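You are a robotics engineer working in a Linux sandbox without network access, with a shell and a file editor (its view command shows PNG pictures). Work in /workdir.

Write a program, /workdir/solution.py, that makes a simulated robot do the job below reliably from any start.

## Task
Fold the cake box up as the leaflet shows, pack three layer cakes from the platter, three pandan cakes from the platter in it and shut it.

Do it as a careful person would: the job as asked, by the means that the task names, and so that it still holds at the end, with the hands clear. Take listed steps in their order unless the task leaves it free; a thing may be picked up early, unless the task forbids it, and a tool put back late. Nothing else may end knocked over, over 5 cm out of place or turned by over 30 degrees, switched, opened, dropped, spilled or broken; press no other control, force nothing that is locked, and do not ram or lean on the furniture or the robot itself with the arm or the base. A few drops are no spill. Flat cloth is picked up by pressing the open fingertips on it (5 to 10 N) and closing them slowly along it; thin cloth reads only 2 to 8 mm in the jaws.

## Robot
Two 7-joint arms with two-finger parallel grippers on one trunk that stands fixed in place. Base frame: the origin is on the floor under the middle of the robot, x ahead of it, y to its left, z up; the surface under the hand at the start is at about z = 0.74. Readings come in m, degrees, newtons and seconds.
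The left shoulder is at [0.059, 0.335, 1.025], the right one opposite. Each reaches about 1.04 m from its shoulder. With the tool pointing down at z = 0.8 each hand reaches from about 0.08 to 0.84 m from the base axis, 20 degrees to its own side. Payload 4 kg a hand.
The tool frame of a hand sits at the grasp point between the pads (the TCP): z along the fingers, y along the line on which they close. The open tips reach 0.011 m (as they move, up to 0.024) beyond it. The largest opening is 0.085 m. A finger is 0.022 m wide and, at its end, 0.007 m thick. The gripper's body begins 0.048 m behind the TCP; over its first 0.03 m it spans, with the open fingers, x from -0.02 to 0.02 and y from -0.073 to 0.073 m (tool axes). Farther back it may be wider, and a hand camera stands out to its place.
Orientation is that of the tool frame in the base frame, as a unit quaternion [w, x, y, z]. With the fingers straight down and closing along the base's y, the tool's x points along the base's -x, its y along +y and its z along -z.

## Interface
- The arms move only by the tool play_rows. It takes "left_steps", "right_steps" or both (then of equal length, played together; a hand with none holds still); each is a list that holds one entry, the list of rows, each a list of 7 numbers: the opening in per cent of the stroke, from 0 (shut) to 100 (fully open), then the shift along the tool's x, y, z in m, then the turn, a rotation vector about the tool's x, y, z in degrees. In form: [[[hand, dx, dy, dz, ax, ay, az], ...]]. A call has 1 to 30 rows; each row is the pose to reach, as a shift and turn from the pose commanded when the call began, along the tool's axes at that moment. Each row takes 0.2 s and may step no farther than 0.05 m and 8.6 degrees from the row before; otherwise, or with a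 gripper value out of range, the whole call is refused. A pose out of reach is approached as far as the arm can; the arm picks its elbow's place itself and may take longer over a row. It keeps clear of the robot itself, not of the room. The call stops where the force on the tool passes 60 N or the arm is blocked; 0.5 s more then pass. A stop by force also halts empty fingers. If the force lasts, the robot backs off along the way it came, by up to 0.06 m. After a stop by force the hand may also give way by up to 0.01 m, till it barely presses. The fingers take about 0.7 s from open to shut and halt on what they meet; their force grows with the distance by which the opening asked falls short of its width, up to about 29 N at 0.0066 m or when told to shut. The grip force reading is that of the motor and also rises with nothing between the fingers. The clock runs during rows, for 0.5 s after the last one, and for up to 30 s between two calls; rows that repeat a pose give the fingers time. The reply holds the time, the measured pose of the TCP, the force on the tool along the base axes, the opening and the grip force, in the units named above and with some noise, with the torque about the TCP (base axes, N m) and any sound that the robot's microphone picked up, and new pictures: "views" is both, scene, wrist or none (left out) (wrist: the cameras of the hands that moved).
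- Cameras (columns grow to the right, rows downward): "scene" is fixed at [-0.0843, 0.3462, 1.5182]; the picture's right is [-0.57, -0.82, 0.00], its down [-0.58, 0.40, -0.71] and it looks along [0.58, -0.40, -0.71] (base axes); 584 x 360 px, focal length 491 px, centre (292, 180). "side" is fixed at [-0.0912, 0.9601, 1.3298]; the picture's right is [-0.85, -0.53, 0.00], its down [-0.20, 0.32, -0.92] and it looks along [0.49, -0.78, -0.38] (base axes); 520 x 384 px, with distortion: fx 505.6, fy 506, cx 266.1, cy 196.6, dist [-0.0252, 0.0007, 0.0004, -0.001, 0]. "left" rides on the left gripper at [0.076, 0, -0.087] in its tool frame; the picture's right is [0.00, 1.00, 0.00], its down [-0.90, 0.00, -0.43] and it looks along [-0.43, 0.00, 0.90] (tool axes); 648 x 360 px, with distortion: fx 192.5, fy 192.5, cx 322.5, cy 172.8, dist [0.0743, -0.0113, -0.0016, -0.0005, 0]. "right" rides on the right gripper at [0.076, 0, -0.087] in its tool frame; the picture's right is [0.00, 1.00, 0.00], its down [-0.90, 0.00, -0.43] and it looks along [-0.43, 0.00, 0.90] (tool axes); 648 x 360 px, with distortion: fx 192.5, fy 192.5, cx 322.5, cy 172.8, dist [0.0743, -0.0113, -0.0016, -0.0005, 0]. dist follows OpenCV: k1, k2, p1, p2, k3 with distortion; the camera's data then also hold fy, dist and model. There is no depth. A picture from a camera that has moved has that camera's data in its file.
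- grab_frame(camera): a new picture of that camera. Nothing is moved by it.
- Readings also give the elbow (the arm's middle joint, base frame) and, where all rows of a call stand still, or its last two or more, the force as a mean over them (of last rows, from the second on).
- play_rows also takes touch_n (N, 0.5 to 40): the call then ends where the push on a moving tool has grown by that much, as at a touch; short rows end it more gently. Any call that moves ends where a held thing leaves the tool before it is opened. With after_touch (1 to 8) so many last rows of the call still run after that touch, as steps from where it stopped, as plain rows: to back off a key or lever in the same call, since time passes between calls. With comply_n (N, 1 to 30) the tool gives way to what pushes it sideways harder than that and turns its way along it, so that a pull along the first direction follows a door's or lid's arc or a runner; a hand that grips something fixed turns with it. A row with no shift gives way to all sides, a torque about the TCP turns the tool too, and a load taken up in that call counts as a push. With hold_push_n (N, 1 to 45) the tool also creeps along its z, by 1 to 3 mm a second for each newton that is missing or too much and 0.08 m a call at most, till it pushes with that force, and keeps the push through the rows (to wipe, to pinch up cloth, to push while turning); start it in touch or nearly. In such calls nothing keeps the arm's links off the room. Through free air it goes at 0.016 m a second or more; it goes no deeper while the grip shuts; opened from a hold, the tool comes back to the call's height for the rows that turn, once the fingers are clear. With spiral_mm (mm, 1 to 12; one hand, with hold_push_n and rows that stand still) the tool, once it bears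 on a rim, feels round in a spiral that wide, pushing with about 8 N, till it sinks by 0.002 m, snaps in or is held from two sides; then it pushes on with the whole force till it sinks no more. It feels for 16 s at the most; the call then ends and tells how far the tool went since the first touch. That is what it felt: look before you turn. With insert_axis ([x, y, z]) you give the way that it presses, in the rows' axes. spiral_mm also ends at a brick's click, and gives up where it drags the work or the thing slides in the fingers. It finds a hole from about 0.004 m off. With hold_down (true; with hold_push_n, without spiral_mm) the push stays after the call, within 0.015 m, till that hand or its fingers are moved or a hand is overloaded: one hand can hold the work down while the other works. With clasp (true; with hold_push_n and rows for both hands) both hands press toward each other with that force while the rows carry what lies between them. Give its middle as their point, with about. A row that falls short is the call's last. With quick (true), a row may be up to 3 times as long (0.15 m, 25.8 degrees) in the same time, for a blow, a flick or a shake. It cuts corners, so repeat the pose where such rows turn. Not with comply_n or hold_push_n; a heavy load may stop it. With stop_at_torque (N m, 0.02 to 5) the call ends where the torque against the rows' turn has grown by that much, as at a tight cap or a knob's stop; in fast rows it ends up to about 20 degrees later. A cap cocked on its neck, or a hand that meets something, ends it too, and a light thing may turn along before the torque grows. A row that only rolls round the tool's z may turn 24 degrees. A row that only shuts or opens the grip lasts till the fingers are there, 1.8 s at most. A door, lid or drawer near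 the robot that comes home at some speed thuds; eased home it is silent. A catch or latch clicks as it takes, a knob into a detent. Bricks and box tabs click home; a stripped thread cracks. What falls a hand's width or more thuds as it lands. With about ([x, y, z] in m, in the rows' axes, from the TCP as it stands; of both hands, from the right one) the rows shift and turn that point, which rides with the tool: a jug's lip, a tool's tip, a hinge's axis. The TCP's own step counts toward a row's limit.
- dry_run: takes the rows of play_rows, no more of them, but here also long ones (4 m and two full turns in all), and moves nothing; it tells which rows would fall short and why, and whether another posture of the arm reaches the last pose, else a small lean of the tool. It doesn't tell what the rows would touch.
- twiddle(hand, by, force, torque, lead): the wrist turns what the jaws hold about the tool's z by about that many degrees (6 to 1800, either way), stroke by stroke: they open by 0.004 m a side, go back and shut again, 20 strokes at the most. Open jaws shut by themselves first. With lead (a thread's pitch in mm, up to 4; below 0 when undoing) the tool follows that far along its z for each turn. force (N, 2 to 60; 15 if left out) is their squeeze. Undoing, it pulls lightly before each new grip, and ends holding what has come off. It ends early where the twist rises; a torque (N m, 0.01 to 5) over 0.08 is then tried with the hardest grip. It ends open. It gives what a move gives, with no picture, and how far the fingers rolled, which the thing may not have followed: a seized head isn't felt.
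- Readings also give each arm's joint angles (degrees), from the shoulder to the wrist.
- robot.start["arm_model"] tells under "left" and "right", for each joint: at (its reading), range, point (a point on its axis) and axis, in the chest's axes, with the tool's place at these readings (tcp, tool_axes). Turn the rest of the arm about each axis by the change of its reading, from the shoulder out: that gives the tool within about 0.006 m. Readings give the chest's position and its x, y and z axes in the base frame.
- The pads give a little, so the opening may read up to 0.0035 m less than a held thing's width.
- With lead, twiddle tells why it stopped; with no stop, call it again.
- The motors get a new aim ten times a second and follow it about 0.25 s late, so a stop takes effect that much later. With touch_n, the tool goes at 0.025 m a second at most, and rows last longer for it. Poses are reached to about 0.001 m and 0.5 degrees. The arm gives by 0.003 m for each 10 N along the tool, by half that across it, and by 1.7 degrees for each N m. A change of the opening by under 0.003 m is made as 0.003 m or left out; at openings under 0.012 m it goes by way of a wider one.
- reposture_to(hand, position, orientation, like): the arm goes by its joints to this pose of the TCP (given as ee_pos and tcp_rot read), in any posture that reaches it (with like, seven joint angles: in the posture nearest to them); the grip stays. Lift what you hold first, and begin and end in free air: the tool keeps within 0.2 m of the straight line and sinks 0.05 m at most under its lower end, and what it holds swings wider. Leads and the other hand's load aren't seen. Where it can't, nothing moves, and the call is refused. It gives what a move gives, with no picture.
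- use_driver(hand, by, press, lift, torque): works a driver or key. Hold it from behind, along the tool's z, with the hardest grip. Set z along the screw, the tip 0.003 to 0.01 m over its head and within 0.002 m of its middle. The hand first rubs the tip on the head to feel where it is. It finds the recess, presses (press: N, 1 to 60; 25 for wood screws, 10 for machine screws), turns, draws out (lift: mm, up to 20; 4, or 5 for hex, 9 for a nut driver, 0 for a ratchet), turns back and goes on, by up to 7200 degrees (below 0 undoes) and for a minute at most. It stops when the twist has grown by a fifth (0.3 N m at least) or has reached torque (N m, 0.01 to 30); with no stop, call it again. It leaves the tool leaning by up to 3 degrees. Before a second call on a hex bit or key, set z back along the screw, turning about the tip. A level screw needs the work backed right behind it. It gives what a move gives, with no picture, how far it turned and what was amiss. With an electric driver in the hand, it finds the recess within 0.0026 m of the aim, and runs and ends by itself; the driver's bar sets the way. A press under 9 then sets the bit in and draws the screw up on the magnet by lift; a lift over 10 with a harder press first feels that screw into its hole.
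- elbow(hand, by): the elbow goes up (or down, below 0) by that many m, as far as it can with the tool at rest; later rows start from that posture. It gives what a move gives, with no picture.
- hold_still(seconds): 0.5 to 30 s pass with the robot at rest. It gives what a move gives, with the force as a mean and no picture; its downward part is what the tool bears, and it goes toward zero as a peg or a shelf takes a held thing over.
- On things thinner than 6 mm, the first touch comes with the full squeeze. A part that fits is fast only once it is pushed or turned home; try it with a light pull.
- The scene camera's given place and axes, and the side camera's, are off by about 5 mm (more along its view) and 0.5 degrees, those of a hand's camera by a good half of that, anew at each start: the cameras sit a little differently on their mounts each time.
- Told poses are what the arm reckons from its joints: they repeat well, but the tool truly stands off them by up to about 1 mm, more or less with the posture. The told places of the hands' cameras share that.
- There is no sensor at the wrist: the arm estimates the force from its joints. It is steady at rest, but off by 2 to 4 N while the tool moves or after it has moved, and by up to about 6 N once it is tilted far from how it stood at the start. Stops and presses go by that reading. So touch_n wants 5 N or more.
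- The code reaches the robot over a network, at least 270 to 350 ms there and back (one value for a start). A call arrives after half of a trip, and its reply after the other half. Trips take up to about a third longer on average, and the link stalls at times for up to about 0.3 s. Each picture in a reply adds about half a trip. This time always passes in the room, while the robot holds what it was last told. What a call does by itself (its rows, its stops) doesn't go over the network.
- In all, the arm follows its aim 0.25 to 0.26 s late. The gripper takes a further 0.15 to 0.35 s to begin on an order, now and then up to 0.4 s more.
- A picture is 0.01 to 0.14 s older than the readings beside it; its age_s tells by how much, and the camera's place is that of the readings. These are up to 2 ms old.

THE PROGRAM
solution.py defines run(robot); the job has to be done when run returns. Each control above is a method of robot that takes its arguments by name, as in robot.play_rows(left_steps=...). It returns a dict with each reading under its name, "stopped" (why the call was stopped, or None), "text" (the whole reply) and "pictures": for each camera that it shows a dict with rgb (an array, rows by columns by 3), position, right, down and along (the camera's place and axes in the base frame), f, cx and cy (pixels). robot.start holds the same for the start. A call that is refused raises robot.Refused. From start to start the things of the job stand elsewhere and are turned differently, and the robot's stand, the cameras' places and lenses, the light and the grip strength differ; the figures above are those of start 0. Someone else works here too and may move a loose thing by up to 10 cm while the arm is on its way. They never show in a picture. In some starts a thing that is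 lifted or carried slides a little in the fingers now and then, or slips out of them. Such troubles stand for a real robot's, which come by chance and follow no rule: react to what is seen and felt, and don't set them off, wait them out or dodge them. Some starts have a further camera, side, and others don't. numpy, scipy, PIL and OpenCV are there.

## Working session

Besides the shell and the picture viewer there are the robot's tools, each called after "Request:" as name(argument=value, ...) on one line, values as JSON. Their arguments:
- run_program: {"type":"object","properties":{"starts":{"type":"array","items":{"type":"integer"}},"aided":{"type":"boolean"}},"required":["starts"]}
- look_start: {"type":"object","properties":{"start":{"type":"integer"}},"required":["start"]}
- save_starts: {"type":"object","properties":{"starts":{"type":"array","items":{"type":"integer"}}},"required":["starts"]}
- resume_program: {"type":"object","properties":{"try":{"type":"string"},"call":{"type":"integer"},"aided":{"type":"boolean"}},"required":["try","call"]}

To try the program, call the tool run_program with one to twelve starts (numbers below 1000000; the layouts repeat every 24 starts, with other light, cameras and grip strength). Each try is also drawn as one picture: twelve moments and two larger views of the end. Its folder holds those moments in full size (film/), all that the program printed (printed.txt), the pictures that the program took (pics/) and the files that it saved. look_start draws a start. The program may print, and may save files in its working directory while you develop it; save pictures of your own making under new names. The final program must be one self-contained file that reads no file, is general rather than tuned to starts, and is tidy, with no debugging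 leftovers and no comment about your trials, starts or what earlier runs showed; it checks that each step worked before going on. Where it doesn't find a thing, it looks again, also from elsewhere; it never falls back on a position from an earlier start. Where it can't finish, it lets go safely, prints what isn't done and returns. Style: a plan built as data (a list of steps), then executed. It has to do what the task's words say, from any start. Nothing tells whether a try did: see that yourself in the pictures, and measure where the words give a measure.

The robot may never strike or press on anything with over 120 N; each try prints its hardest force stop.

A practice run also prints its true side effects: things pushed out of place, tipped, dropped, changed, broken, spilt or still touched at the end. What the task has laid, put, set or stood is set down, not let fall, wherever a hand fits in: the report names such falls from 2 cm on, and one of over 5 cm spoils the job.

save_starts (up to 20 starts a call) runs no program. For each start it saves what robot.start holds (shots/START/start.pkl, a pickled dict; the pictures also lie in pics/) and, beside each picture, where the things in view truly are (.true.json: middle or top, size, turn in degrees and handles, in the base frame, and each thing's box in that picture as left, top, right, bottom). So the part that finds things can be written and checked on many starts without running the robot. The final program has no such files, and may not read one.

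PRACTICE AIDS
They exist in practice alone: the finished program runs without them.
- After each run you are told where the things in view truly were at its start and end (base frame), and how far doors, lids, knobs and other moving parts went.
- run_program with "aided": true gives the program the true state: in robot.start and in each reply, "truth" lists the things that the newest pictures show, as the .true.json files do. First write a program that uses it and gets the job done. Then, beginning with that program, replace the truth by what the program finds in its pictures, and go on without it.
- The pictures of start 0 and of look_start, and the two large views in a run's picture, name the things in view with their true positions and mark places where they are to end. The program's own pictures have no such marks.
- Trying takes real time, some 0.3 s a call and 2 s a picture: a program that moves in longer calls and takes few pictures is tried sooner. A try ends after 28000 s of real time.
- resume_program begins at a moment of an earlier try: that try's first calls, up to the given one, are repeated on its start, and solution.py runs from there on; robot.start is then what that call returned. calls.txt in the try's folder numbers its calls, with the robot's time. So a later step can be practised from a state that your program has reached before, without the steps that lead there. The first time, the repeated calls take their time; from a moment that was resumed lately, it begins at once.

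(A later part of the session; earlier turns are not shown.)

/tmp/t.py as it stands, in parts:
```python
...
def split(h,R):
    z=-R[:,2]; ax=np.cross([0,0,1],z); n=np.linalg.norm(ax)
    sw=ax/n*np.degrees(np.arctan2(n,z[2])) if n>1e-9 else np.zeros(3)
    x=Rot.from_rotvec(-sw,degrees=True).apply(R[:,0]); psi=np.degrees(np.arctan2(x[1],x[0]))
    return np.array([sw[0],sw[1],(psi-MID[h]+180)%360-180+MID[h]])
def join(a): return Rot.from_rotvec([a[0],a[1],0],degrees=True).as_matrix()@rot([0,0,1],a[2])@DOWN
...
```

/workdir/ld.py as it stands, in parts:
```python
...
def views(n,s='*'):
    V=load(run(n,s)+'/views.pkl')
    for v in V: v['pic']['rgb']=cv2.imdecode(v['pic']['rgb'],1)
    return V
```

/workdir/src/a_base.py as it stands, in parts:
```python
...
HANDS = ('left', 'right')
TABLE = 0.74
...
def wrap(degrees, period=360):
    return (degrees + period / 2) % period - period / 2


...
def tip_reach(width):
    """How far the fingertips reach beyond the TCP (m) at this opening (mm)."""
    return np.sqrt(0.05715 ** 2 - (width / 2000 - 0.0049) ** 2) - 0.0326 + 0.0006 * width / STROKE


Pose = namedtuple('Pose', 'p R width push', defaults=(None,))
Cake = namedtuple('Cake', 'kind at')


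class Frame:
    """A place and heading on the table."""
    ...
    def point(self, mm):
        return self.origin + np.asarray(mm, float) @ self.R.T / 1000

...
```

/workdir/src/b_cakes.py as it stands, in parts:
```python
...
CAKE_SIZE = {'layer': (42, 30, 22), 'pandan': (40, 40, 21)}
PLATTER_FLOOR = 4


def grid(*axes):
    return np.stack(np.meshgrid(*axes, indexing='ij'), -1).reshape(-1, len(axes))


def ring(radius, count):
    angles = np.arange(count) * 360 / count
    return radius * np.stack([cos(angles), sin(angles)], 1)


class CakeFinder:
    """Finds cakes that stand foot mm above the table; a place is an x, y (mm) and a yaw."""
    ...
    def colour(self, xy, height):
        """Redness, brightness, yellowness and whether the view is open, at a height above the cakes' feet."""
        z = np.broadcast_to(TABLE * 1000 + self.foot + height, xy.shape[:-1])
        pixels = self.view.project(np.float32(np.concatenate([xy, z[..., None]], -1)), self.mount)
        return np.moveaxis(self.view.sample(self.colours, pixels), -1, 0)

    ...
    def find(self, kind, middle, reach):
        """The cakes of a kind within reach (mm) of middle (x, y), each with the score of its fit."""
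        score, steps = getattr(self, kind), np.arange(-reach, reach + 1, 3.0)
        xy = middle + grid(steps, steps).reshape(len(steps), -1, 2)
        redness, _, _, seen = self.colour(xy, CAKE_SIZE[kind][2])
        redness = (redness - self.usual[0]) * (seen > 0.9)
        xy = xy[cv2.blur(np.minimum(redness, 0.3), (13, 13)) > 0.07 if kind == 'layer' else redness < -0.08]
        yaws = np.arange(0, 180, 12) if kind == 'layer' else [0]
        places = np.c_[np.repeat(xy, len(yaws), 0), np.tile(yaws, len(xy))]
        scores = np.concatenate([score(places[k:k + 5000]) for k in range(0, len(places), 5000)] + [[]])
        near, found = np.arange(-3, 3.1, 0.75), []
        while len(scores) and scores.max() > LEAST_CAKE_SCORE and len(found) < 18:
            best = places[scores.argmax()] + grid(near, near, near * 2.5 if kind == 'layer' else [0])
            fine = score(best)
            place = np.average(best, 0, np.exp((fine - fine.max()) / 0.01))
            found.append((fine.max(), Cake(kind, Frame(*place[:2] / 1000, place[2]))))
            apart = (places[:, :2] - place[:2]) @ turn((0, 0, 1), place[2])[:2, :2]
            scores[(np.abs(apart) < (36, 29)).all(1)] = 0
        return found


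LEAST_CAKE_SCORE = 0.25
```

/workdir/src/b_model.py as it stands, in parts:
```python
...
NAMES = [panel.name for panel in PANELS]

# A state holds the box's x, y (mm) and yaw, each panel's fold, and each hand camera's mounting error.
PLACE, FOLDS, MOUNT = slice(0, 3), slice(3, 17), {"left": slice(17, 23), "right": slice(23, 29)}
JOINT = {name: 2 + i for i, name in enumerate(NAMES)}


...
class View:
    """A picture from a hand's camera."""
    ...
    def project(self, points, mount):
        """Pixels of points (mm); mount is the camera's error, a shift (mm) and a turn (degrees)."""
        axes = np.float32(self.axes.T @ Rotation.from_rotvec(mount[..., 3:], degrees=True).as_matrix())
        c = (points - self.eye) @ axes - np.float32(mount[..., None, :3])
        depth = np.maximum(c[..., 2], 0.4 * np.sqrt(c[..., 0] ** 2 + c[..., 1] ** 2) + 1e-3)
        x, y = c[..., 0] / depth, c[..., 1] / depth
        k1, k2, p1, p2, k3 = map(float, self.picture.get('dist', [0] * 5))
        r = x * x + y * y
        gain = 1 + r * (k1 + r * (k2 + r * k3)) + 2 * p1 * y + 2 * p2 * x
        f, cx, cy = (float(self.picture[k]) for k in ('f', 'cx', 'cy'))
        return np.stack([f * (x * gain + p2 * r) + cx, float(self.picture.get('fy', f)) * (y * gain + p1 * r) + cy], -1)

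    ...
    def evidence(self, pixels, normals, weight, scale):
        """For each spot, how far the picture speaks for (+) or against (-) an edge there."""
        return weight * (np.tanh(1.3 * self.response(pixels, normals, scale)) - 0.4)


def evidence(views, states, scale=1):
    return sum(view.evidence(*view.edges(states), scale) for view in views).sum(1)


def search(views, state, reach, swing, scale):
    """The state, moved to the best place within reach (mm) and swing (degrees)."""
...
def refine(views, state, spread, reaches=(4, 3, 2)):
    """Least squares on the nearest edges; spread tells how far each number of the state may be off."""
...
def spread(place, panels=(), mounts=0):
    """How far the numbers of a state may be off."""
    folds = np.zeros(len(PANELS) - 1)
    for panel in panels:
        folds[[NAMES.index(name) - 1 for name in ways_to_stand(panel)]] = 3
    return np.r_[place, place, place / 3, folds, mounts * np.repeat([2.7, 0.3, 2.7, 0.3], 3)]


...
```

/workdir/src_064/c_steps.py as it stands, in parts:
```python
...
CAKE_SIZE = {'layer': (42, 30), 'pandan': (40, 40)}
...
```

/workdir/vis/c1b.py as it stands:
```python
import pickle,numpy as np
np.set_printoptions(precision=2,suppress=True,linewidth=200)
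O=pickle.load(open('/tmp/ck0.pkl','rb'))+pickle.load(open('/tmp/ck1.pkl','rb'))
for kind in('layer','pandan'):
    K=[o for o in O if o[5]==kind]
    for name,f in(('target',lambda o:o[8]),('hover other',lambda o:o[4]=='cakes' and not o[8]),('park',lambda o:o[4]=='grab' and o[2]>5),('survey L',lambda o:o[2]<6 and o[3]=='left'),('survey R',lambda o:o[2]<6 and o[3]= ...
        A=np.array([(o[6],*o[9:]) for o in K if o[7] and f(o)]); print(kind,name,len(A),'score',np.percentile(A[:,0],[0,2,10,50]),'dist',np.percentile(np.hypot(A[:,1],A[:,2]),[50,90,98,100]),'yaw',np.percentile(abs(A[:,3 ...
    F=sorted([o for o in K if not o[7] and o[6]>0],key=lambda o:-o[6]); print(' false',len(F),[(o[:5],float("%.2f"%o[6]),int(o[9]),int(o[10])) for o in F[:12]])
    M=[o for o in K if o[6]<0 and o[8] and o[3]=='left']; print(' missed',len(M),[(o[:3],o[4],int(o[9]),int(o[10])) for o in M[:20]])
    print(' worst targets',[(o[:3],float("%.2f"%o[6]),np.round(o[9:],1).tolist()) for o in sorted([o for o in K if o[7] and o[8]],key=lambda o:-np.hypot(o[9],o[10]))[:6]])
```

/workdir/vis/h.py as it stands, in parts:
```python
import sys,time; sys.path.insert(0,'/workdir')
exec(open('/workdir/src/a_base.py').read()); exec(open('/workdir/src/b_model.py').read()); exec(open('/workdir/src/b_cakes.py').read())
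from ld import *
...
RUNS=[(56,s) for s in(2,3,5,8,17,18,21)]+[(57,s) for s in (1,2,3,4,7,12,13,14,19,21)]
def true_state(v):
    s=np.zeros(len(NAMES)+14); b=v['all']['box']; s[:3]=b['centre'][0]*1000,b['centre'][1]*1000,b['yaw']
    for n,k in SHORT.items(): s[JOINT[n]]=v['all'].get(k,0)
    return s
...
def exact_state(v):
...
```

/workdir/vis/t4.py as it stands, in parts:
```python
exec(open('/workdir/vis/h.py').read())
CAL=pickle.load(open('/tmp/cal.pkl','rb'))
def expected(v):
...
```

View /tmp/m.png

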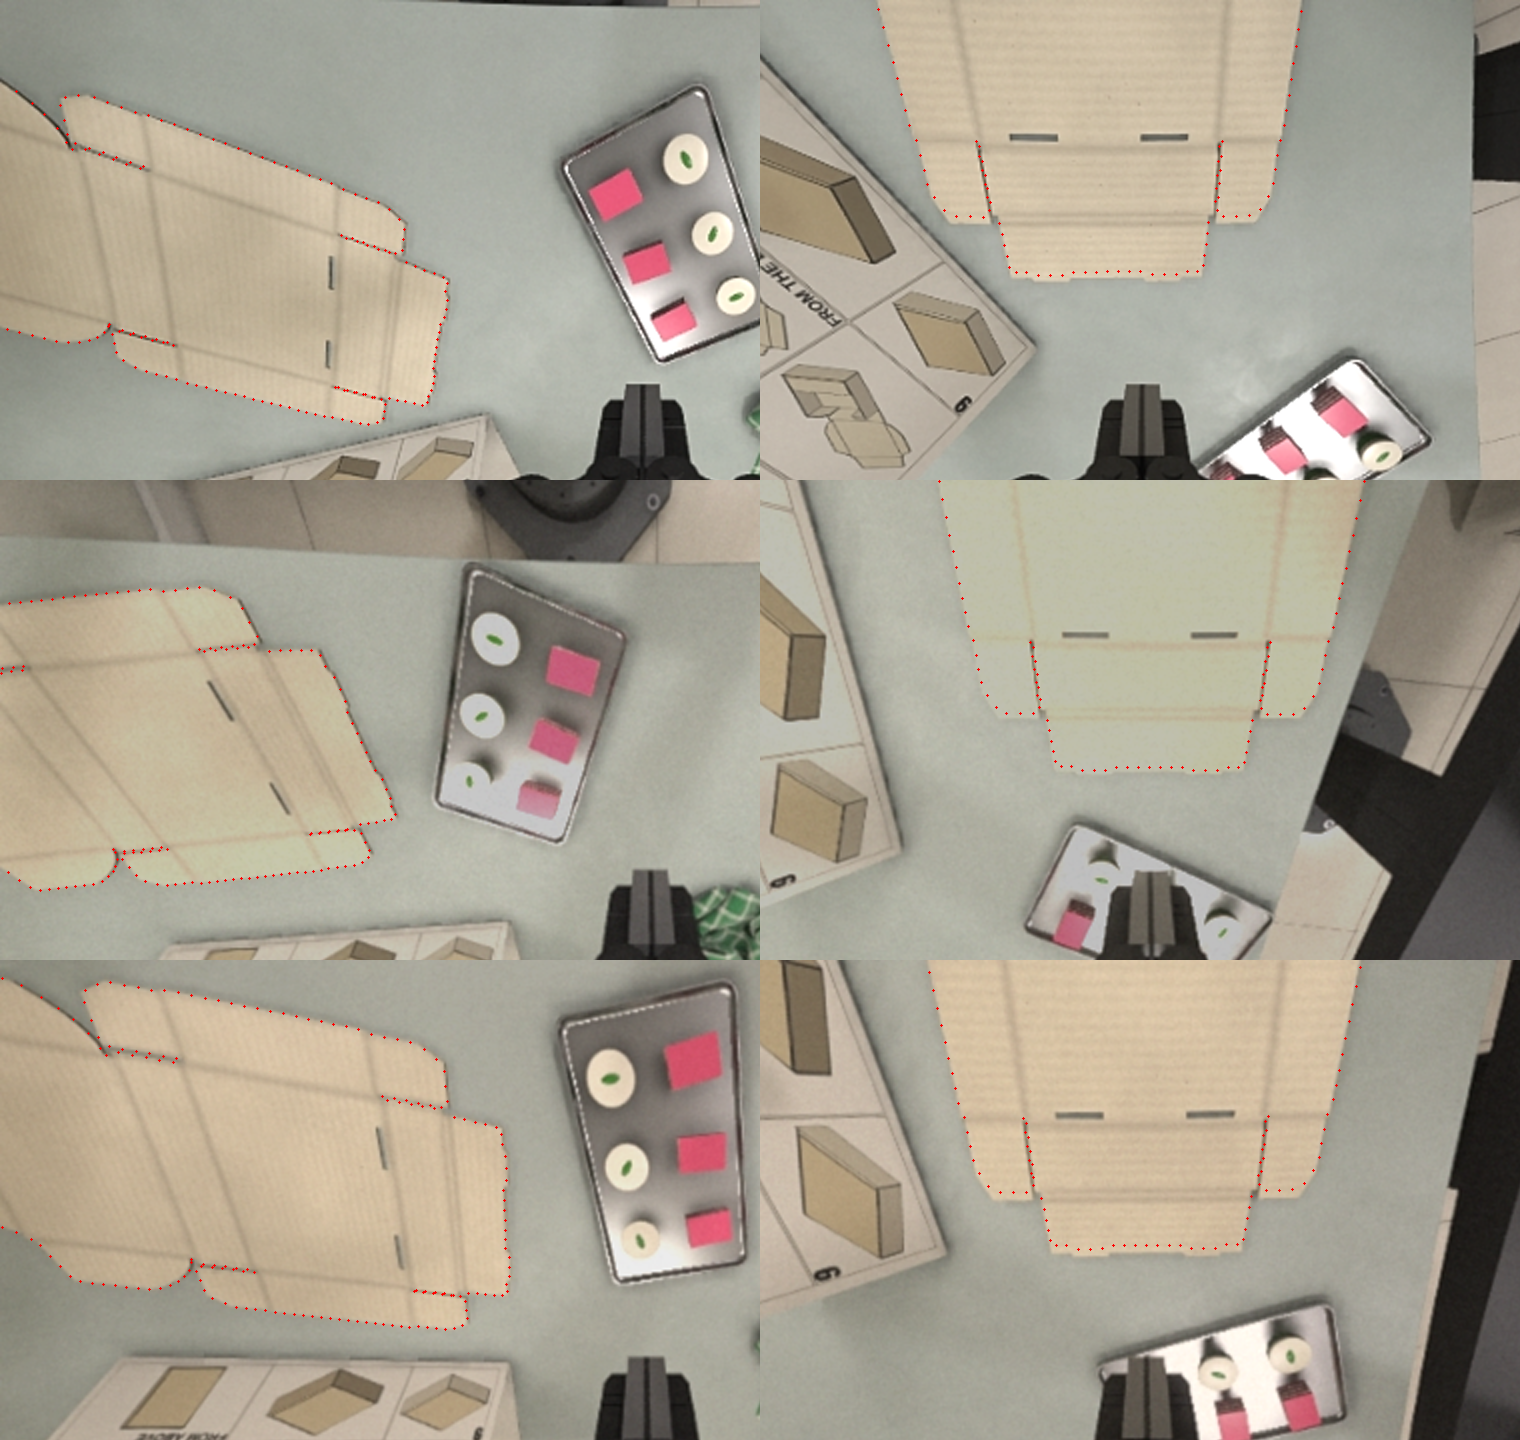

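```bash
cd /workdir; export OMP_NUM_THREADS=1 OPENBLAS_NUM_THREADS=1; cat > vis/t10.py <<'E'
exec(open('/workdir/vis/t4.py').read().split("if __name__")[0])
np.set_printoptions(precision=2)
for r,s in((57,4),(56,8),(57,21),(57,1),(57,7)):
    V=views(r,s)[:8]; W=[View(v['cam'],v['pic']) for v in V]; T=exact_state(V[1])
    for cam in HANDS:
        L=[w for w in W[:6] if w.hand==cam]
        for sc in (1,3):
            S=T.copy()
            for k in range(3): S=refine(L,S,spread(0,(),sc),(6,5,4,3,2,2))
            print(r,s,cam,sc,S[MOUNT[cam]],[int(evidence([w],S[None])[0]) for w in L],*[(refine([w],S,spread(10),(5,4,3,2))-S)[:3] for w in L])
    print('  cal',CAL[r,s][17:],[ (v['pic'].get('age_s'), v['pic']['f'],v['pic']['cx'],v['pic']['cy']) for v in V[:3]])
E
python3 vis/t10.py
```

```text
57 4 left 1 [-1.25  0.82 -0.44 -0.08  0.22  0.09] [56, 26, 72] [0.18 1.34 0.02] [1.59 2.98 0.1 ] [-0.27 -0.22  0.11]
57 4 left 3 [-1.28  0.73 -0.49 -0.09  0.23  0.08] [56, 26, 72] [0.19 1.35 0.01] [1.57 2.92 0.11] [-0.28 -0.17  0.11]
57 4 right 1 [-1.86 -1.95  1.91 -0.35 -0.17 -0.1 ] [56, 39, 61] [-0.38 -1.48  0.14] [-1.02 -1.94  0.1 ] [-0.3  -2.    0.07]
57 4 right 3 [-1.77 -2.83  1.85 -0.46 -0.18 -0.12] [56, 39, 62] [-0.37 -1.41  0.14] [-1.25 -1.85  0.18] [-0.26 -1.99  0.08]
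  cal [-1.18  2.04  0.36 -0.02  0.05  0.2  -1.72 -0.    2.32 -0.1  -0.21  0.02] [(0.016, 192.5, 322.5, 172.8), (0.034, 192.5, 322.5, 172.8), (0.037, 192.5, 322.5, 172.8)]
56 8 left 1 [-2.01 -1.08  7.29  0.04  0.2  -0.26] [47, 22, 63] [0.17 1.35 0.04] [ 0.89  4.76 -0.16] [-0.16  0.25  0.05]
56 8 left 3 [-1.87 -1.09  7.39  0.04  0.19 -0.26] [47, 22, 63] [0.12 1.38 0.05] [ 0.83  4.73 -0.16] [-0.2   0.25  0.07]
56 8 right 1 [ 4.05 -7.58 -2.83 -0.4   0.07  0.09] [63, 39, 60] [-0.67 -0.86 -0.11] [-0.88 -1.62 -0.09] [-0.38 -1.94 -0.12]
56 8 right 3 [ 3.87 -9.41 -3.22 -0.66  0.1   0.07] [63, 39, 60] [-0.48 -0.76 -0.09] [-1.1  -1.44 -0.04] [-0.31 -2.01 -0.08]
  cal [-2.51 -0.63  7.35 -0.07  0.06  0.05  2.77 -3.43 -1.85  0.13  0.1   0.34] [(0.112, 192.5, 322.5, 172.8), (0.12, 192.5, 322.5, 172.8), (0.141, 192.5, 322.5, 172.8)]
57 21 left 1 [-1.49 -2.32  2.86 -0.34  0.22 -0.14] [37, 22, 57] [0.39 2.18 0.1 ] [0.99 2.21 0.03] [-0.47  0.21  0.06]
57 21 left 3 [-1.69 -2.79  2.65 -0.42  0.25 -0.13] [37, 22, 57] [0.46 2.18 0.12] [0.97 2.13 0.02] [-0.5   0.19  0.06]
57 21 right 1 [-2.23 -3.85 -0.51 -0.44  0.32 -0.05] [66, 39, 64] [-0.21 -0.84  0.04] [-1.29 -1.69  0.13] [-0.13 -1.58  0.08]
57 21 right 3 [-2.4  -4.46 -0.64 -0.53  0.34 -0.04] [66, 40, 64] [-0.16 -0.73  0.04] [-1.38 -1.66  0.14] [-0.09 -1.6   0.08]
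  cal [-0.8  -0.53  3.41 -0.17  0.08 -0.05 -0.98 -1.7   0.33 -0.16  0.16 -0.01] [(0.035, 192.5, 322.5, 172.8), (0.03, 192.5, 322.5, 172.8), (0.041, 192.5, 322.5, 172.8)]
57 1 left 1 [-3.15 -1.56  0.82 -0.55  0.3  -0.08] [53, 32, 72] [ 0.21  0.08 -0.08] [-0.95  0.88 -0.12] [-0.32 -0.98  0.07]
57 1 left 3 [-3.47 -2.16  0.57 -0.64  0.33 -0.07] [52, 32, 72] [ 0.24  0.09 -0.08] [-0.82  0.8  -0.09] [-0.33 -1.03  0.05]
57 1 right 1 [ 0.5   1.14  4.57  0.21  0.23 -0.06] [60, 38, 58] [0.69 1.36 0.17] [-0.23 -0.51  0.1 ] [0.62 1.12 0.13]
57 1 right 3 [ 0.5   1.93  4.77  0.32  0.22 -0.05] [60, 38, 58] [0.61 1.3  0.17] [-0.28 -0.52  0.1 ] [0.61 1.16 0.11]
  cal [-2.14  0.27  1.72 -0.24  0.23 -0.22  0.89 -0.35  4.25  0.04  0.23 -0.14] [(0.079, 192.5, 322.5, 172.8), (0.096, 192.5, 322.5, 172.8), (0.104, 192.5, 322.5, 172.8)]
57 7 left 1 [ 0.76  0.93  0.   -0.07 -0.39  0.02] [52, 29, 61] [-0.39  1.08  0.02] [-0.13  0.88 -0.1 ] [-0.09 -0.15  0.05]
57 7 left 3 [ 0.82  1.01  0.1  -0.06 -0.4   0.01] [52, 29, 61] [-0.34  1.09  0.02] [-0.15  0.89 -0.12] [-0.06 -0.15  0.05]
57 7 right 1 [-0.86  1.46  4.3   0.3   0.05 -0.38] [52, 37, 61] [1.   0.24 0.31] [-0.39 -1.4   0.35] [0.56 0.62 0.26]
57 7 right 3 [-0.76  1.89  4.37  0.36  0.04 -0.38] [52, 37, 61] [0.91 0.27 0.31] [-0.31 -1.47  0.34] [0.54 0.66 0.24]
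  cal [-0.42  1.29  0.16 -0.1  -0.26 -0.11  0.28 -0.36  3.52  0.06 -0.01 -0.27] [(0.05, 192.5, 322.5, 172.8), (0.035, 192.5, 322.5, 172.8), (0.039, 192.5, 322.5, 172.8)]
```

```bash
cd /workdir; export OMP_NUM_THREADS=1 OPENBLAS_NUM_THREADS=1; (python3 vis/c1.py 0 >/tmp/c0.txt 2>&1 &  python3 vis/c1.py 1 > /tmp/c1.txt 2>&1; wait); tail -n 2 /tmp/c0.txt /tmp/c1.txt; python3 vis/c1b.py
```

```text
==> /tmp/c0.txt <==
57 14 0.1204291770332738
57 21 0.18004446280630013

==> /tmp/c1.txt <==
57 13 0.23985280309404647
57 19 0.21047221986871018
layer target 49 score [0.54 0.54 0.6  0.82] dist [2.25 3.13 3.85 4.09] yaw [0.68 1.26 1.79 1.82]
layer hover other 54 score [0.36 0.4  0.77 0.97] dist [ 2.43  3.59  4.4  16.68] yaw [0.58 1.79 2.59 4.52]
layer park 334 score [0.31 0.41 0.47 0.71] dist [ 1.64  2.79  3.36 11.37] yaw [ 1.12  2.56  3.79 83.51]
layer survey L 126 score [0.37 0.47 0.63 0.81] dist [2.11 3.42 4.74 5.95] yaw [0.73 2.38 3.92 5.63]
layer survey R 77 score [0.43 0.46 0.59 0.79] dist [2.21 4.09 5.58 7.77] yaw [0.9  3.57 4.66 8.11]
 false 3 [((56, 5, 1, 'right', 'grab'), 0.35, 403, 336), ((57, 12, 100, 'left', 'cakes'), 0.33, 776, 377), ((57, 3, 1, 'right', 'grab'), 0.31, 439, 359)]
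 missed 14 [((56, 2, 2), 'grab', 461, 109), ((56, 2, 2), 'grab', 530, 115), ((56, 2, 92), 'cakes', 415, 123), ((56, 17, 2), 'grab', 466, 77), ((57, 2, 2), 'grab', 461, 109), ((57, 2, 2), 'grab', 530, 115), ((57, 21, 94), 'grab', 540, -70), ((56, 3, 2), 'grab', 370, 205), ((56, 3, 2), 'grab', 399, 269), ((56, 8, 4), 'grab', 334, 210), ((57, 3, 2), 'grab', 370, 205), ((57, 3, 2), 'grab', 399, 269), ((57, 7, 101), 'grab', 546, 89), ((57, 7, 105), 'grab', 546, 89)]
 worst targets [((57, 4, 101), 0.72, [0.7, 4.0, 1.0]), ((56, 3, 100), 0.82, [2.7, -2.8, -0.5]), ((57, 4, 96), 0.81, [-0.5, 3.6, -0.3]), ((56, 18, 96), 0.79, [-0.3, 3.3, -0.1]), ((56, 18, 100), 0.89, [3.1, -0.5, -1.0]), ((57, 3, 100), 0.79, [2.0, -2.4, -0.7])]
pandan target 50 score [0.85 0.86 0.89 1.06] dist [2.16 3.23 3.77 5.12] yaw [0. 0. 0. 0.]
pandan hover other 136 score [0.69 0.74 0.93 1.31] dist [1.88 3.43 4.86 6.4 ] yaw [0. 0. 0. 0.]
pandan park 333 score [0.32 0.35 0.48 0.7 ] dist [1.63 2.8  3.54 3.95] yaw [0. 0. 0. 0.]
pandan survey L 127 score [0.27 0.29 0.37 0.59] dist [2.16 3.84 4.33 5.13] yaw [0. 0. 0. 0.]
pandan survey R 71 score [0.37 0.4  0.5  0.67] dist [1.9  2.99 4.49 5.39] yaw [0. 0. 0. 0.]
 false 18 [((56, 3, 120, 'left', 'grab'), 0.62, 505, 164), ((57, 19, 108, 'left', 'cakes'), 0.56, 644, 308), ((57, 2, 108, 'left', 'cakes'), 0.49, 664, 256), ((56, 2, 108, 'left', 'cakes'), 0.48, 679, 259), ((56, 2, 104, 'left', 'cakes'), 0.44, 663, 256), ((57, 2, 104, 'left', 'cakes'), 0.44, 692, 247), ((56, 17, 107, 'left', 'cakes'), 0.43, 759, 205), ((57, 12, 113, 'left', 'cakes'), 0.42, 777, 201), ((57, 21, 100, 'left', 'cakes'), 0.41, 797, 205), ((57, 21, 104, 'left', 'cakes'), 0.38, 802, 188), ((57, 13, 120, 'left', 'cakes'), 0.37, 701, 341), ((56, 5, 116, 'left', 'cakes'), 0.36, 706, 350)]
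 missed 17 [((56, 2, 96), 'cakes', 385, 174), ((56, 3, 2), 'grab', 463, 239), ((56, 3, 2), 'grab', 433, 176), ((56, 3, 120), 'grab', 411, 159), ((56, 3, 122), 'cakes', 417, 174), ((56, 3, 123), 'cakes', 417, 174), ((56, 3, 124), 'grab', 417, 174), ((56, 3, 126), 'cakes', 417, 174), ((56, 3, 127), 'grab', 417, 174), ((56, 3, 129), 'cakes', 417, 174), ((56, 3, 130), 'grab', 416, 174), ((56, 8, 2), 'grab', 484, 165), ((56, 18, 104), 'cakes', 372, 75), ((57, 3, 2), 'grab', 463, 239), ((57, 3, 2), 'grab', 433, 176), ((57, 7, 0), 'grab', 594, 175), ((57, 7, 111), 'cakes', 460, 136)]
 worst targets [((56, 8, 113), 1.07, [2.7, 4.4, 0.0]), ((57, 4, 109), 1.04, [2.6, 2.7, 0.0]), ((57, 4, 113), 1.04, [2.4, 2.8, 0.0]), ((56, 8, 104), 1.09, [2.6, 2.4, 0.0]), ((57, 13, 112), 1.14, [2.0, -2.6, 0.0]), ((57, 1, 108), 1.35, [2.5, -2.0, 0.0])]
```

```bash
cd /workdir; export OMP_NUM_THREADS=1 OPENBLAS_NUM_THREADS=1; cat vis/c3.py; cat > vis/c4.py <<'E'
exec(open('/workdir/vis/t4.py').read().split("if __name__")[0])
ims=[]
for a in sys.argv[1:]:
    r,s,i=map(int,a.split(',')); v=views(r,s)[i]; w=View(v['cam'],v['pic']); m=CAL[r,s][MOUNT[v['cam']]]; F=CakeFinder(w,m)
    im=np.ascontiguousarray(v['pic']['rgb'][...,::-1])
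    for kind in CAKE_SIZE:
        for sc,c in F.find(kind,np.array([500,50]),330):
            p=w.project(np.float32([c.at.point((0,0,26))*1000]),m)[0]; cv2.putText(im,'%.2f'%sc,(int(p[0])+8,int(p[1])),0,.4,(255,0,0),1)
    cv2.putText(im,a,(5,15),0,.5,(0,0,255),1); ims.append(im)
if len(ims)%2: ims.append(0*im)
cv2.imwrite('/tmp/m.png',np.vstack([np.hstack(ims[k:k+2]) for k in range(0,len(ims),2)]))
E
python3 vis/c4.py 56,3,120 56,3,122 57,21,94 57,7,101 57,7,0 56,8,4
```

```text
exec(open('/workdir/vis/t4.py').read().split("if __name__")[0])
ims=[]
for a in sys.argv[1:]:
    r,s,i,*c=map(int,a.split(',')); v=views(r,s)[i]; S=CAL[r,s]; w=View(v['cam'],v['pic']); F=CakeFinder(w,S[MOUNT[w.hand]])
    c=np.array(c) if c else v['aim']['left'][0][:2]*1000
    gy,gx=np.meshgrid(c[1]+np.arange(-60,60,1/3),c[0]+np.arange(-50,50,1/3)); im=w.sample(v['pic']['rgb'],w.project(np.float32(np.dstack([gx,gy,765.5+0*gx])),S[MOUNT[w.hand]]))[...,::-1].copy()
    for kind in CAKE_SIZE:
        for sc,k in F.find(kind,c,50):
            P=k.at.point(np.array([(-1,-1,0),(1,-1,0),(1,1,0),(-1,1,0)])*CAKE_SIZE[kind]/2)[:,:2]*1000; P=((P-c+(50,60))*3)[:,::-1].astype('i4')
            cv2.polylines(im,[P],True,(255,0,0),1); cv2.putText(im,'%.2f'%sc,tuple(int(x) for x in P.mean(0)+(-20,-20)),0,.5,(0,0,0))
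    for t in v['truth']:
        if t['name'].endswith(' cake'): cv2.circle(im,tuple(int(x) for x in((np.array(t['centre'][:2])*1000-c+(50,60))*3)[::-1]),3,(0,255,255),-1)
    ims.append(im)
while len(ims)%4: ims.append(ims[0]*0)
cv2.imwrite('/tmp/m.png',np.vstack([np.hstack(ims[k:k+4]) for k in range(0,len(ims),4)]))
```

View /tmp/m.png

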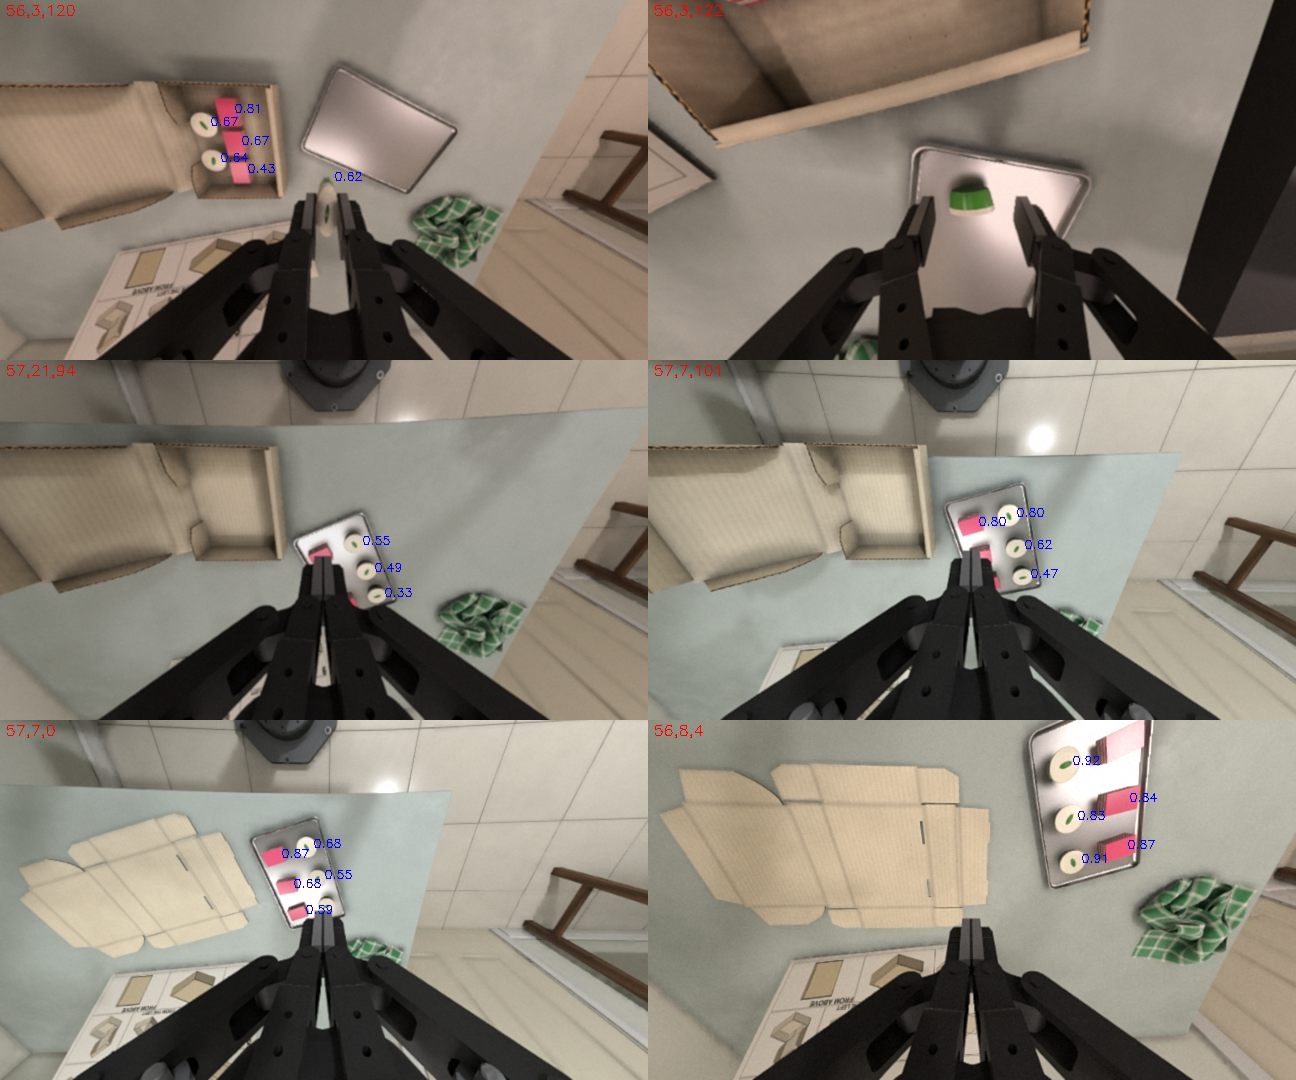

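```bash
cd /workdir; export OMP_NUM_THREADS=1 OPENBLAS_NUM_THREADS=1; python3 - <<'E'
p='src/b_model.py'; s=open(p).read()
s=s.replace('''# A state holds the box's x, y (mm) and yaw, each panel's fold, and each hand camera's mounting error.
PLACE, FOLDS, MOUNT = slice(0, 3), slice(3, 17), {"left": slice(17, 23), "right": slice(23, 29)}
JOINT = {name: 2 + i for i, name in enumerate(NAMES)}
''','''# A state holds the box's x, y (mm) and yaw, each panel's fold, and the errors in each hand camera's told place:
# a shift (mm) and a turn (degrees) on its mount, and the arm's shift in the base frame.
JOINT = {name: 2 + i for i, name in enumerate(NAMES)}
MOUNT = {'left': slice(17, 26), 'right': slice(26, 35)}
MOUNT_SPREAD = np.repeat([2.7, 0.3, 1.0], 3)
''')
s=s.replace('''        """Pixels of points (mm); mount is the camera's error, a shift (mm) and a turn (degrees)."""
        axes = np.float32(self.axes.T @ Rotation.from_rotvec(mount[..., 3:], degrees=True).as_matrix())
        c = (points - self.eye) @ axes - np.float32(mount[..., None, :3])
''','''        """Pixels of points (mm), given the errors in the camera's told place."""
        axes = np.float32(self.axes.T @ Rotation.from_rotvec(mount[..., 3:6], degrees=True).as_matrix())
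        c = (points - np.float32(self.eye + mount[..., None, 6:])) @ axes - np.float32(mount[..., None, :3])
''')
s=s.replace("mounts * np.repeat([2.7, 0.3, 2.7, 0.3], 3)]","mounts * np.tile(MOUNT_SPREAD, 2)]")
open(p,'w').write(s)
p='vis/h.py'; s=open(p).read(); s=s.replace('len(NAMES)+14','35'); open(p,'w').write(s)
E
cat > vis/t2.py <<'E'
exec(open('/workdir/vis/h.py').read())
np.set_printoptions(precision=1,suppress=True,linewidth=220)
CAL={}; R=[]
for r,s in RUNS:
    VV=views(r,s); V=VV[:6]; W=[View(v['cam'],v['pic']) for v in V]; T=exact_state(V[1]); t=time.time()
    S=np.zeros(35); S[:3]=460,-150,180
    S=search(W[:2],S,220,180,5); S=search(W[:2],S,24,9,2)
    S=refine(W[:2],S,spread(20,(),1),(5,4,3,2))
    S0=S.copy(); S0[17:]=0
    S=refine(W,S0,spread(20,(),1),(6,5,4,3,2,2)); e=(S-T)[:3]; e[2]=wrap(e[2]); E=[]
    for v in VV:
        if v['who']!='cakes' or (r,s)==(56,21): continue
        F=CakeFinder(View('left',v['pic']),np.r_[S[17:23],0,0,0]); kind=v['step'].split()[1]; c=v['aim']['left'][0][:2]*1000
        T=[np.array(t['centre'][:2])*1000 for t in v['truth'] if t['name']==kind+' cake' and np.hypot(*(np.array(t['centre'][:2])*1000-c))<10]; f=F.find(kind,c,12)
        if T and f: E.append((f[0][1].at.origin[:2]*1000-T[0]))
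    if E: R.append(np.mean(E,0))
    print(r,s,e,S[17:26],S[26:],[int(evidence([w],S[None]).sum()) for w in W],'cake',np.mean(E,0) if E else '',np.std(E,0) if E else ''); CAL[r,s]=S
print(np.sqrt((np.array(R)**2).mean(0)))
pickle.dump(CAL,open('/tmp/cal.pkl','wb'))
E
python3 vis/t2.py
```

```text
56 2 [-0.   0.8 -0.1] [-0.9 -2.7  1.1  0.1  0.   0.2 -0.8 -1.1 -0.3] [-0.2  1.1  4.2 -0.1  0.   0.1  0.8  1.1 -0.5] [39, 55, 24, 37, 54, 58] cake [1.5 0.6] [0.9 0.3]
56 3 [-0.3  0.4 -0.2] [-2.6  0.1  0.1 -0.2  0.4 -0.1  0.   0.2 -0. ] [ 1.8 -1.5 -2.1  0.1 -0.   0.   0.  -0.2  0.2] [50, 58, 25, 37, 57, 61] cake [ 1.9 -1.6] [0.5 0.7]
56 5 [ 1.2  0.1 -0.1] [ 2.1 -0.3 -1.1  0.3 -0.   0.   0.1 -0.1  0.1] [ 2.3  0.2  4.8 -0.1  0.   0.1 -0.1  0.1 -0.6] [62, 59, 32, 38, 69, 62] cake [ 1.8 -0.9] [0.7 0.7]
56 8 [-1.3  0.7 -0. ] [-0.7 -2.5  5.3 -0.   0.3 -0.2  0.2 -2.1 -0.8] [ 2.7 -3.2 -1.8  0.2  0.2  0.  -0.2  2.1  0. ] [48, 62, 29, 40, 64, 65] cake [-0.9  0.5] [0.7 1.1]
56 17 [ 0.2  0.3 -0.3] [-2.7 -0.   1.2 -0.1  0.1 -0.4 -0.1 -0.8 -0.2] [-1.1  1.1  3.9 -0.1 -0.2  0.1  0.1  0.8 -0.4] [23, 66, 4, 40, 58, 60] cake [0.9 0.4] [0.4 0.4]
56 18 [-1.1  1.6  0. ] [ 1.5  1.  -4.   0.1  0.1 -0.1 -0.8 -0.6  0.6] [-1.7 -1.8 -4.6  0.  -0.3  0.2  0.8  0.6  0.5] [35, 51, 21, 40, 55, 58] cake [1.5 0.8] [1.2 0.8]
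56 21 [-0.3  0.   0.1] [-0.  -1.1  2.3 -0.1  0.2 -0.2 -0.  -1.5 -0.3] [-1.  -1.4  0.2 -0.1  0.2 -0.1  0.   1.5 -0.1] [37, 65, 26, 39, 57, 65] cake  
57 1 [-0.4  0.2  0. ] [-1.3 -0.3  0.5 -0.2  0.2 -0.1  1.1  0.6 -0.1] [ 1.2 -0.9  3.9 -0.1  0.1  0.  -1.1 -0.6 -0.5] [53, 61, 34, 37, 73, 59] cake [ 0.3 -1.7] [0.9 0.5]
57 2 [ 0.1  0.9 -0.1] [-0.9 -3.   1.2  0.1  0.   0.1 -0.9 -1.2 -0.3] [ 0.1  0.7  4.  -0.2  0.   0.1  0.9  1.2 -0.5] [39, 56, 23, 36, 55, 58] cake [1.4 0.4] [0.9 0.5]
57 3 [-0.4  0.5 -0.2] [-2.7  0.5  0.  -0.1  0.4 -0.1 -0.   0.2  0. ] [ 1.6 -1.7 -2.1  0.1 -0.   0.1  0.  -0.2  0.2] [49, 58, 26, 37, 58, 58] cake [ 2.  -1.5] [0.3 0.7]
57 4 [-0.6  0.1  0.2] [ 0.4  0.  -0.6 -0.   0.2 -0.  -0.1 -1.7  0.1] [-1.5  0.4  2.1 -0.  -0.2 -0.2  0.1  1.7 -0.2] [57, 59, 31, 40, 72, 64] cake [-0.6  0.6] [0.6 0.5]
57 7 [0.9 0.4 0. ] [ 0.2  0.9 -0.  -0.1 -0.3 -0.   0.7 -0.3  0.1] [ 0.2 -0.3  3.1  0.  -0.  -0.1 -0.7  0.3 -0.4] [52, 53, 29, 38, 61, 63] cake [ 0.7 -2.2] [0.3 0.6]
57 12 [0.5 1.2 0. ] [ 0.7  0.4 -3.9  0.1  0.1 -0.2  0.3 -0.6  0.5] [ 1.7 -1.7 -4.4  0.2  0.1 -0.  -0.3  0.6  0.5] [51, 53, 31, 36, 65, 54] cake [-1.3 -0.8] [0.9 0.5]
57 13 [-0.5  0.1 -0.2] [ 2.3  1.5  1.9 -0.2  0.4  0.1 -0.2 -0.4 -0.1] [ 2.6  2.4  1.9 -0.1 -0.   0.   0.2  0.4 -0.1] [42, 47, 31, 34, 69, 52] cake [ 1.5 -1.9] [0.4 0.4]
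57 14 [-1.3  1.2 -0.1] [ 0.3 -0.7  4.5 -0.1  0.   0.1  0.7 -1.1 -0.6] [ 1.9 -0.5  4.4 -0.2  0.2  0.1 -0.7  1.1 -0.6] [36, 67, 29, 39, 65, 59] cake [-0.6  0.9] [0.3 0.5]
57 19 [-1.   1.7 -0.2] [-0.7  0.3 -2.7  0.  -0.2  0.2 -1.1 -0.9  0.3] [-1.8 -3.1  4.9 -0.  -0.1  0.3  1.1  0.9 -0.8] [53, 60, 28, 38, 63, 64] cake [ 1.3 -0.1] [0.3 0.4]
57 21 [-0.5  0.2  0. ] [-0.1 -1.3  2.4 -0.2  0.2 -0.1  0.1 -1.5 -0.4] [-0.7 -1.6  0.3 -0.1  0.1 -0.1 -0.1  1.5 -0.1] [37, 66, 23, 40, 57, 66] cake [-1.1  1.2] [0.8 0.5]
[1.3 1.2]
```

```bash
cd /workdir; export OMP_NUM_THREADS=1 OPENBLAS_NUM_THREADS=1; cat > vis/c5.py <<'E'
exec(open('/workdir/vis/t4.py').read().split("if __name__")[0])
ims=[]
for r,s in RUNS[7::2]+RUNS[4:5]:
    V=views(r,s); row=[]
    for i,v in enumerate(V):
        if 'pack' in v['step'] and v['who']=='glance':
            w=View('left',v['pic']); p=Pose(*v['aim']['left']); kind=v['step'].split()[1]; tip=(p.p[2]-tip_reach(p.width)-TABLE)*1000
            F=CakeFinder(w,np.r_[CAL[r,s][17:23],0,0,0],tip-9); f=F.find(kind,p.p[:2]*1000,9)
            im=np.ascontiguousarray(v['pic']['rgb'][90:280,222:422,::-1]); cv2.putText(im,' '.join('%.2f'%x[0] for x in f),(5,15),0,.5,(0,255,255),1); row.append(im)
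    ims.append(np.hstack((row+[0*im]*6)[:6]))
cv2.imwrite('/tmp/m.png',np.vstack(ims))
E
python3 vis/c5.py; grep -h -B3 -A1 MOVED runs/057_start*/log.txt | grep -v '^--' | cut -c1-150 | head -60
```

```text
## pack layer cake 3
378 TRY 0
379 pack_cake:639  (0 0 1 0 t0)  cake[   1.   -1. -106.] t0 w44.4 g0.2 
380 MOVED layer cake [0.624 0.108 0.755] tilt 0
380 pack_cake:640  (0 0 1 0 t0)  w44.4 g0.0 
## pack pandan cake 1
401 TRY 0
402 pack_cake:639  (0 0 1 0 t0)  cake[   0.    0. -105.] t0 w54.4 g0.0 
403 MOVED pandan cake [0.407 0.214 0.755] tilt 0
403 pack_cake:640  (0 0 1 0 t0)  w54.4 g0.1 
404 MOVED pandan cake [0.401 0.222 0.755] tilt 0
405 pack_cake:639  (0 0 1 0 t0)  cake[  -0.   -0. -106.] t0 w54.4 g0.0 
## pack layer cake 2
366 TRY 0
367 pack_cake:639  (0 0 1 0 t0)  cake[  -1.   -1. -107.] t0 w44.4 g0.1 
368 MOVED layer cake [0.436 0.169 0.755] tilt 0
368 pack_cake:640  (0 0 1 0 t0)  w44.4 g0.0 
```

View /tmp/m.png

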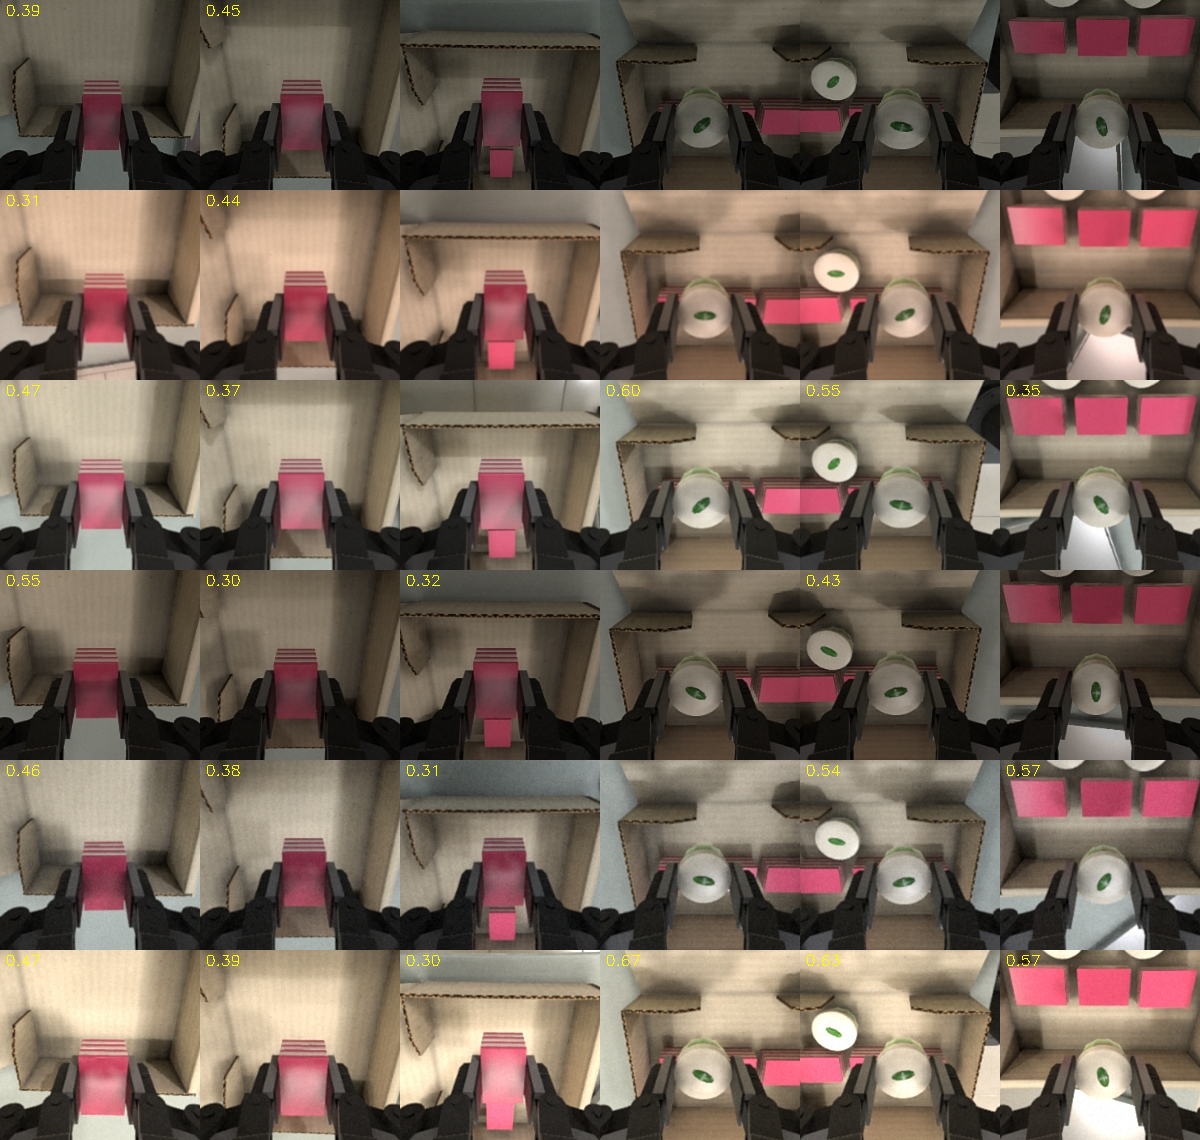

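```bash
cd /workdir; export OMP_NUM_THREADS=1 OPENBLAS_NUM_THREADS=1; python3 - <<'E'
p='src/b_cakes.py'; s=open(p).read()
s=s.replace('''PLATTER_FLOOR = 4
''','''PLATTER_FLOOR = 4
LEAST_CAKE_FIT = 0.3

Cake = namedtuple('Cake', 'kind at fit')
''')
s=s.replace('''

LEAST_CAKE_SCORE = 0.25
''','''
    def shows(self, cake):
        """Whether the view of a cake's place is open."""
        return self.colour(cake.at.origin[:2] * 1000 + ring(26, 16), np.tile((0, 22), 8))[3].min() > 0.5

    def held(self, kind, at):
        """Whether the top of a cake, in the hand's shade, fills the place."""
        spots = at.point(grid(np.arange(-14, 15, 2), np.arange(-8, 9, 2), [0]))[:, :2] * 1000
        least, low, usual = np.percentile(self.colour(spots, CAKE_SIZE[kind][2])[0], (4, 25, 60))
        return low - self.usual[0] > 0.12 if kind == 'layer' else usual - least > 0.12
''').replace("        return found\n\n\n","        return found\n\n")
s=s.replace('LEAST_CAKE_SCORE','LEAST_CAKE_FIT').replace("found.append((fine.max(), Cake(kind, Frame(*place[:2] / 1000, place[2]))))","found.append(Cake(kind, Frame(*place[:2] / 1000, place[2]), fine.max()))")
s=s.replace('"""The cakes of a kind within reach (mm) of middle (x, y), each with the score of its fit."""','"""The cakes of a kind within reach (mm) of middle (x, y)."""')
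open(p,'w').write(s)
p='src/a_base.py'; s=open(p).read(); s=s.replace("Cake = namedtuple('Cake', 'kind at')\n",""); open(p,'w').write(s)
E
tail -22 src/b_cakes.py
cat > vis/c5.py <<'E'
exec(open('/workdir/vis/t4.py').read().split("if __name__")[0])
np.set_printoptions(precision=2)
R={}
for r,s in RUNS[1:]:
    V=views(r,s)
    for i,v in enumerate(V):
        if 'pack' in v['step'] and v['who'] in('glance','cakes'):
            w=View('left',v['pic']); p=Pose(*v['aim']['left']); kind=v['step'].split()[1]; tip=(p.p[2]-tip_reach(p.width)-TABLE)*1000
            F=CakeFinder(w,np.r_[CAL[r,s][17:23],0,0,0],tip-9); at=Frame(*p.p[:2],np.degrees(np.arctan2(p.R[1,0],p.R[0,0])))
            spots = at.point(grid(np.arange(-14, 15, 2), np.arange(-8, 9, 2), [0]))[:, :2] * 1000
            least, low, usual = np.percentile(F.colour(spots, CAKE_SIZE[kind][2])[0], (4, 25, 60))
            R.setdefault((kind,v['who']),[]).append(low-F.usual[0] if kind=='layer' else usual-least)
for k,v in R.items(): print(k,len(v),np.percentile(v,[0,5,25,50,75,95,100]))
E
python3 vis/c5.py
```

```text
        yaws = np.arange(0, 180, 12) if kind == 'layer' else [0]
        places = np.c_[np.repeat(xy, len(yaws), 0), np.tile(yaws, len(xy))]
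        scores = np.concatenate([score(places[k:k + 5000]) for k in range(0, len(places), 5000)] + [[]])
        near, found = np.arange(-3, 3.1, 0.75), []
        while len(scores) and scores.max() > LEAST_CAKE_FIT and len(found) < 18:
            best = places[scores.argmax()] + grid(near, near, near * 2.5 if kind == 'layer' else [0])
            fine = score(best)
            place = np.average(best, 0, np.exp((fine - fine.max()) / 0.01))
            found.append(Cake(kind, Frame(*place[:2] / 1000, place[2]), fine.max()))
            apart = (places[:, :2] - place[:2]) @ turn((0, 0, 1), place[2])[:2, :2]
            scores[(np.abs(apart) < (36, 29)).all(1)] = 0
        return found

    def shows(self, cake):
        """Whether the view of a cake's place is open."""
        return self.colour(cake.at.origin[:2] * 1000 + ring(26, 16), np.tile((0, 22), 8))[3].min() > 0.5

    def held(self, kind, at):
        """Whether the top of a cake, in the hand's shade, fills the place."""
        spots = at.point(grid(np.arange(-14, 15, 2), np.arange(-8, 9, 2), [0]))[:, :2] * 1000
        least, low, usual = np.percentile(self.colour(spots, CAKE_SIZE[kind][2])[0], (4, 25, 60))
        return low - self.usual[0] > 0.12 if kind == 'layer' else usual - least > 0.12
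('layer', 'cakes') 48 [-0.1  -0.07 -0.03 -0.02 -0.    0.01  0.04]
('layer', 'glance') 45 [0.24 0.28 0.33 0.42 0.57 0.67 0.68]
('pandan', 'cakes') 53 [0.01 0.01 0.03 0.05 0.07 0.13 0.57]
('pandan', 'glance') 44 [0.27 0.28 0.32 0.34 0.36 0.41 0.43]
```

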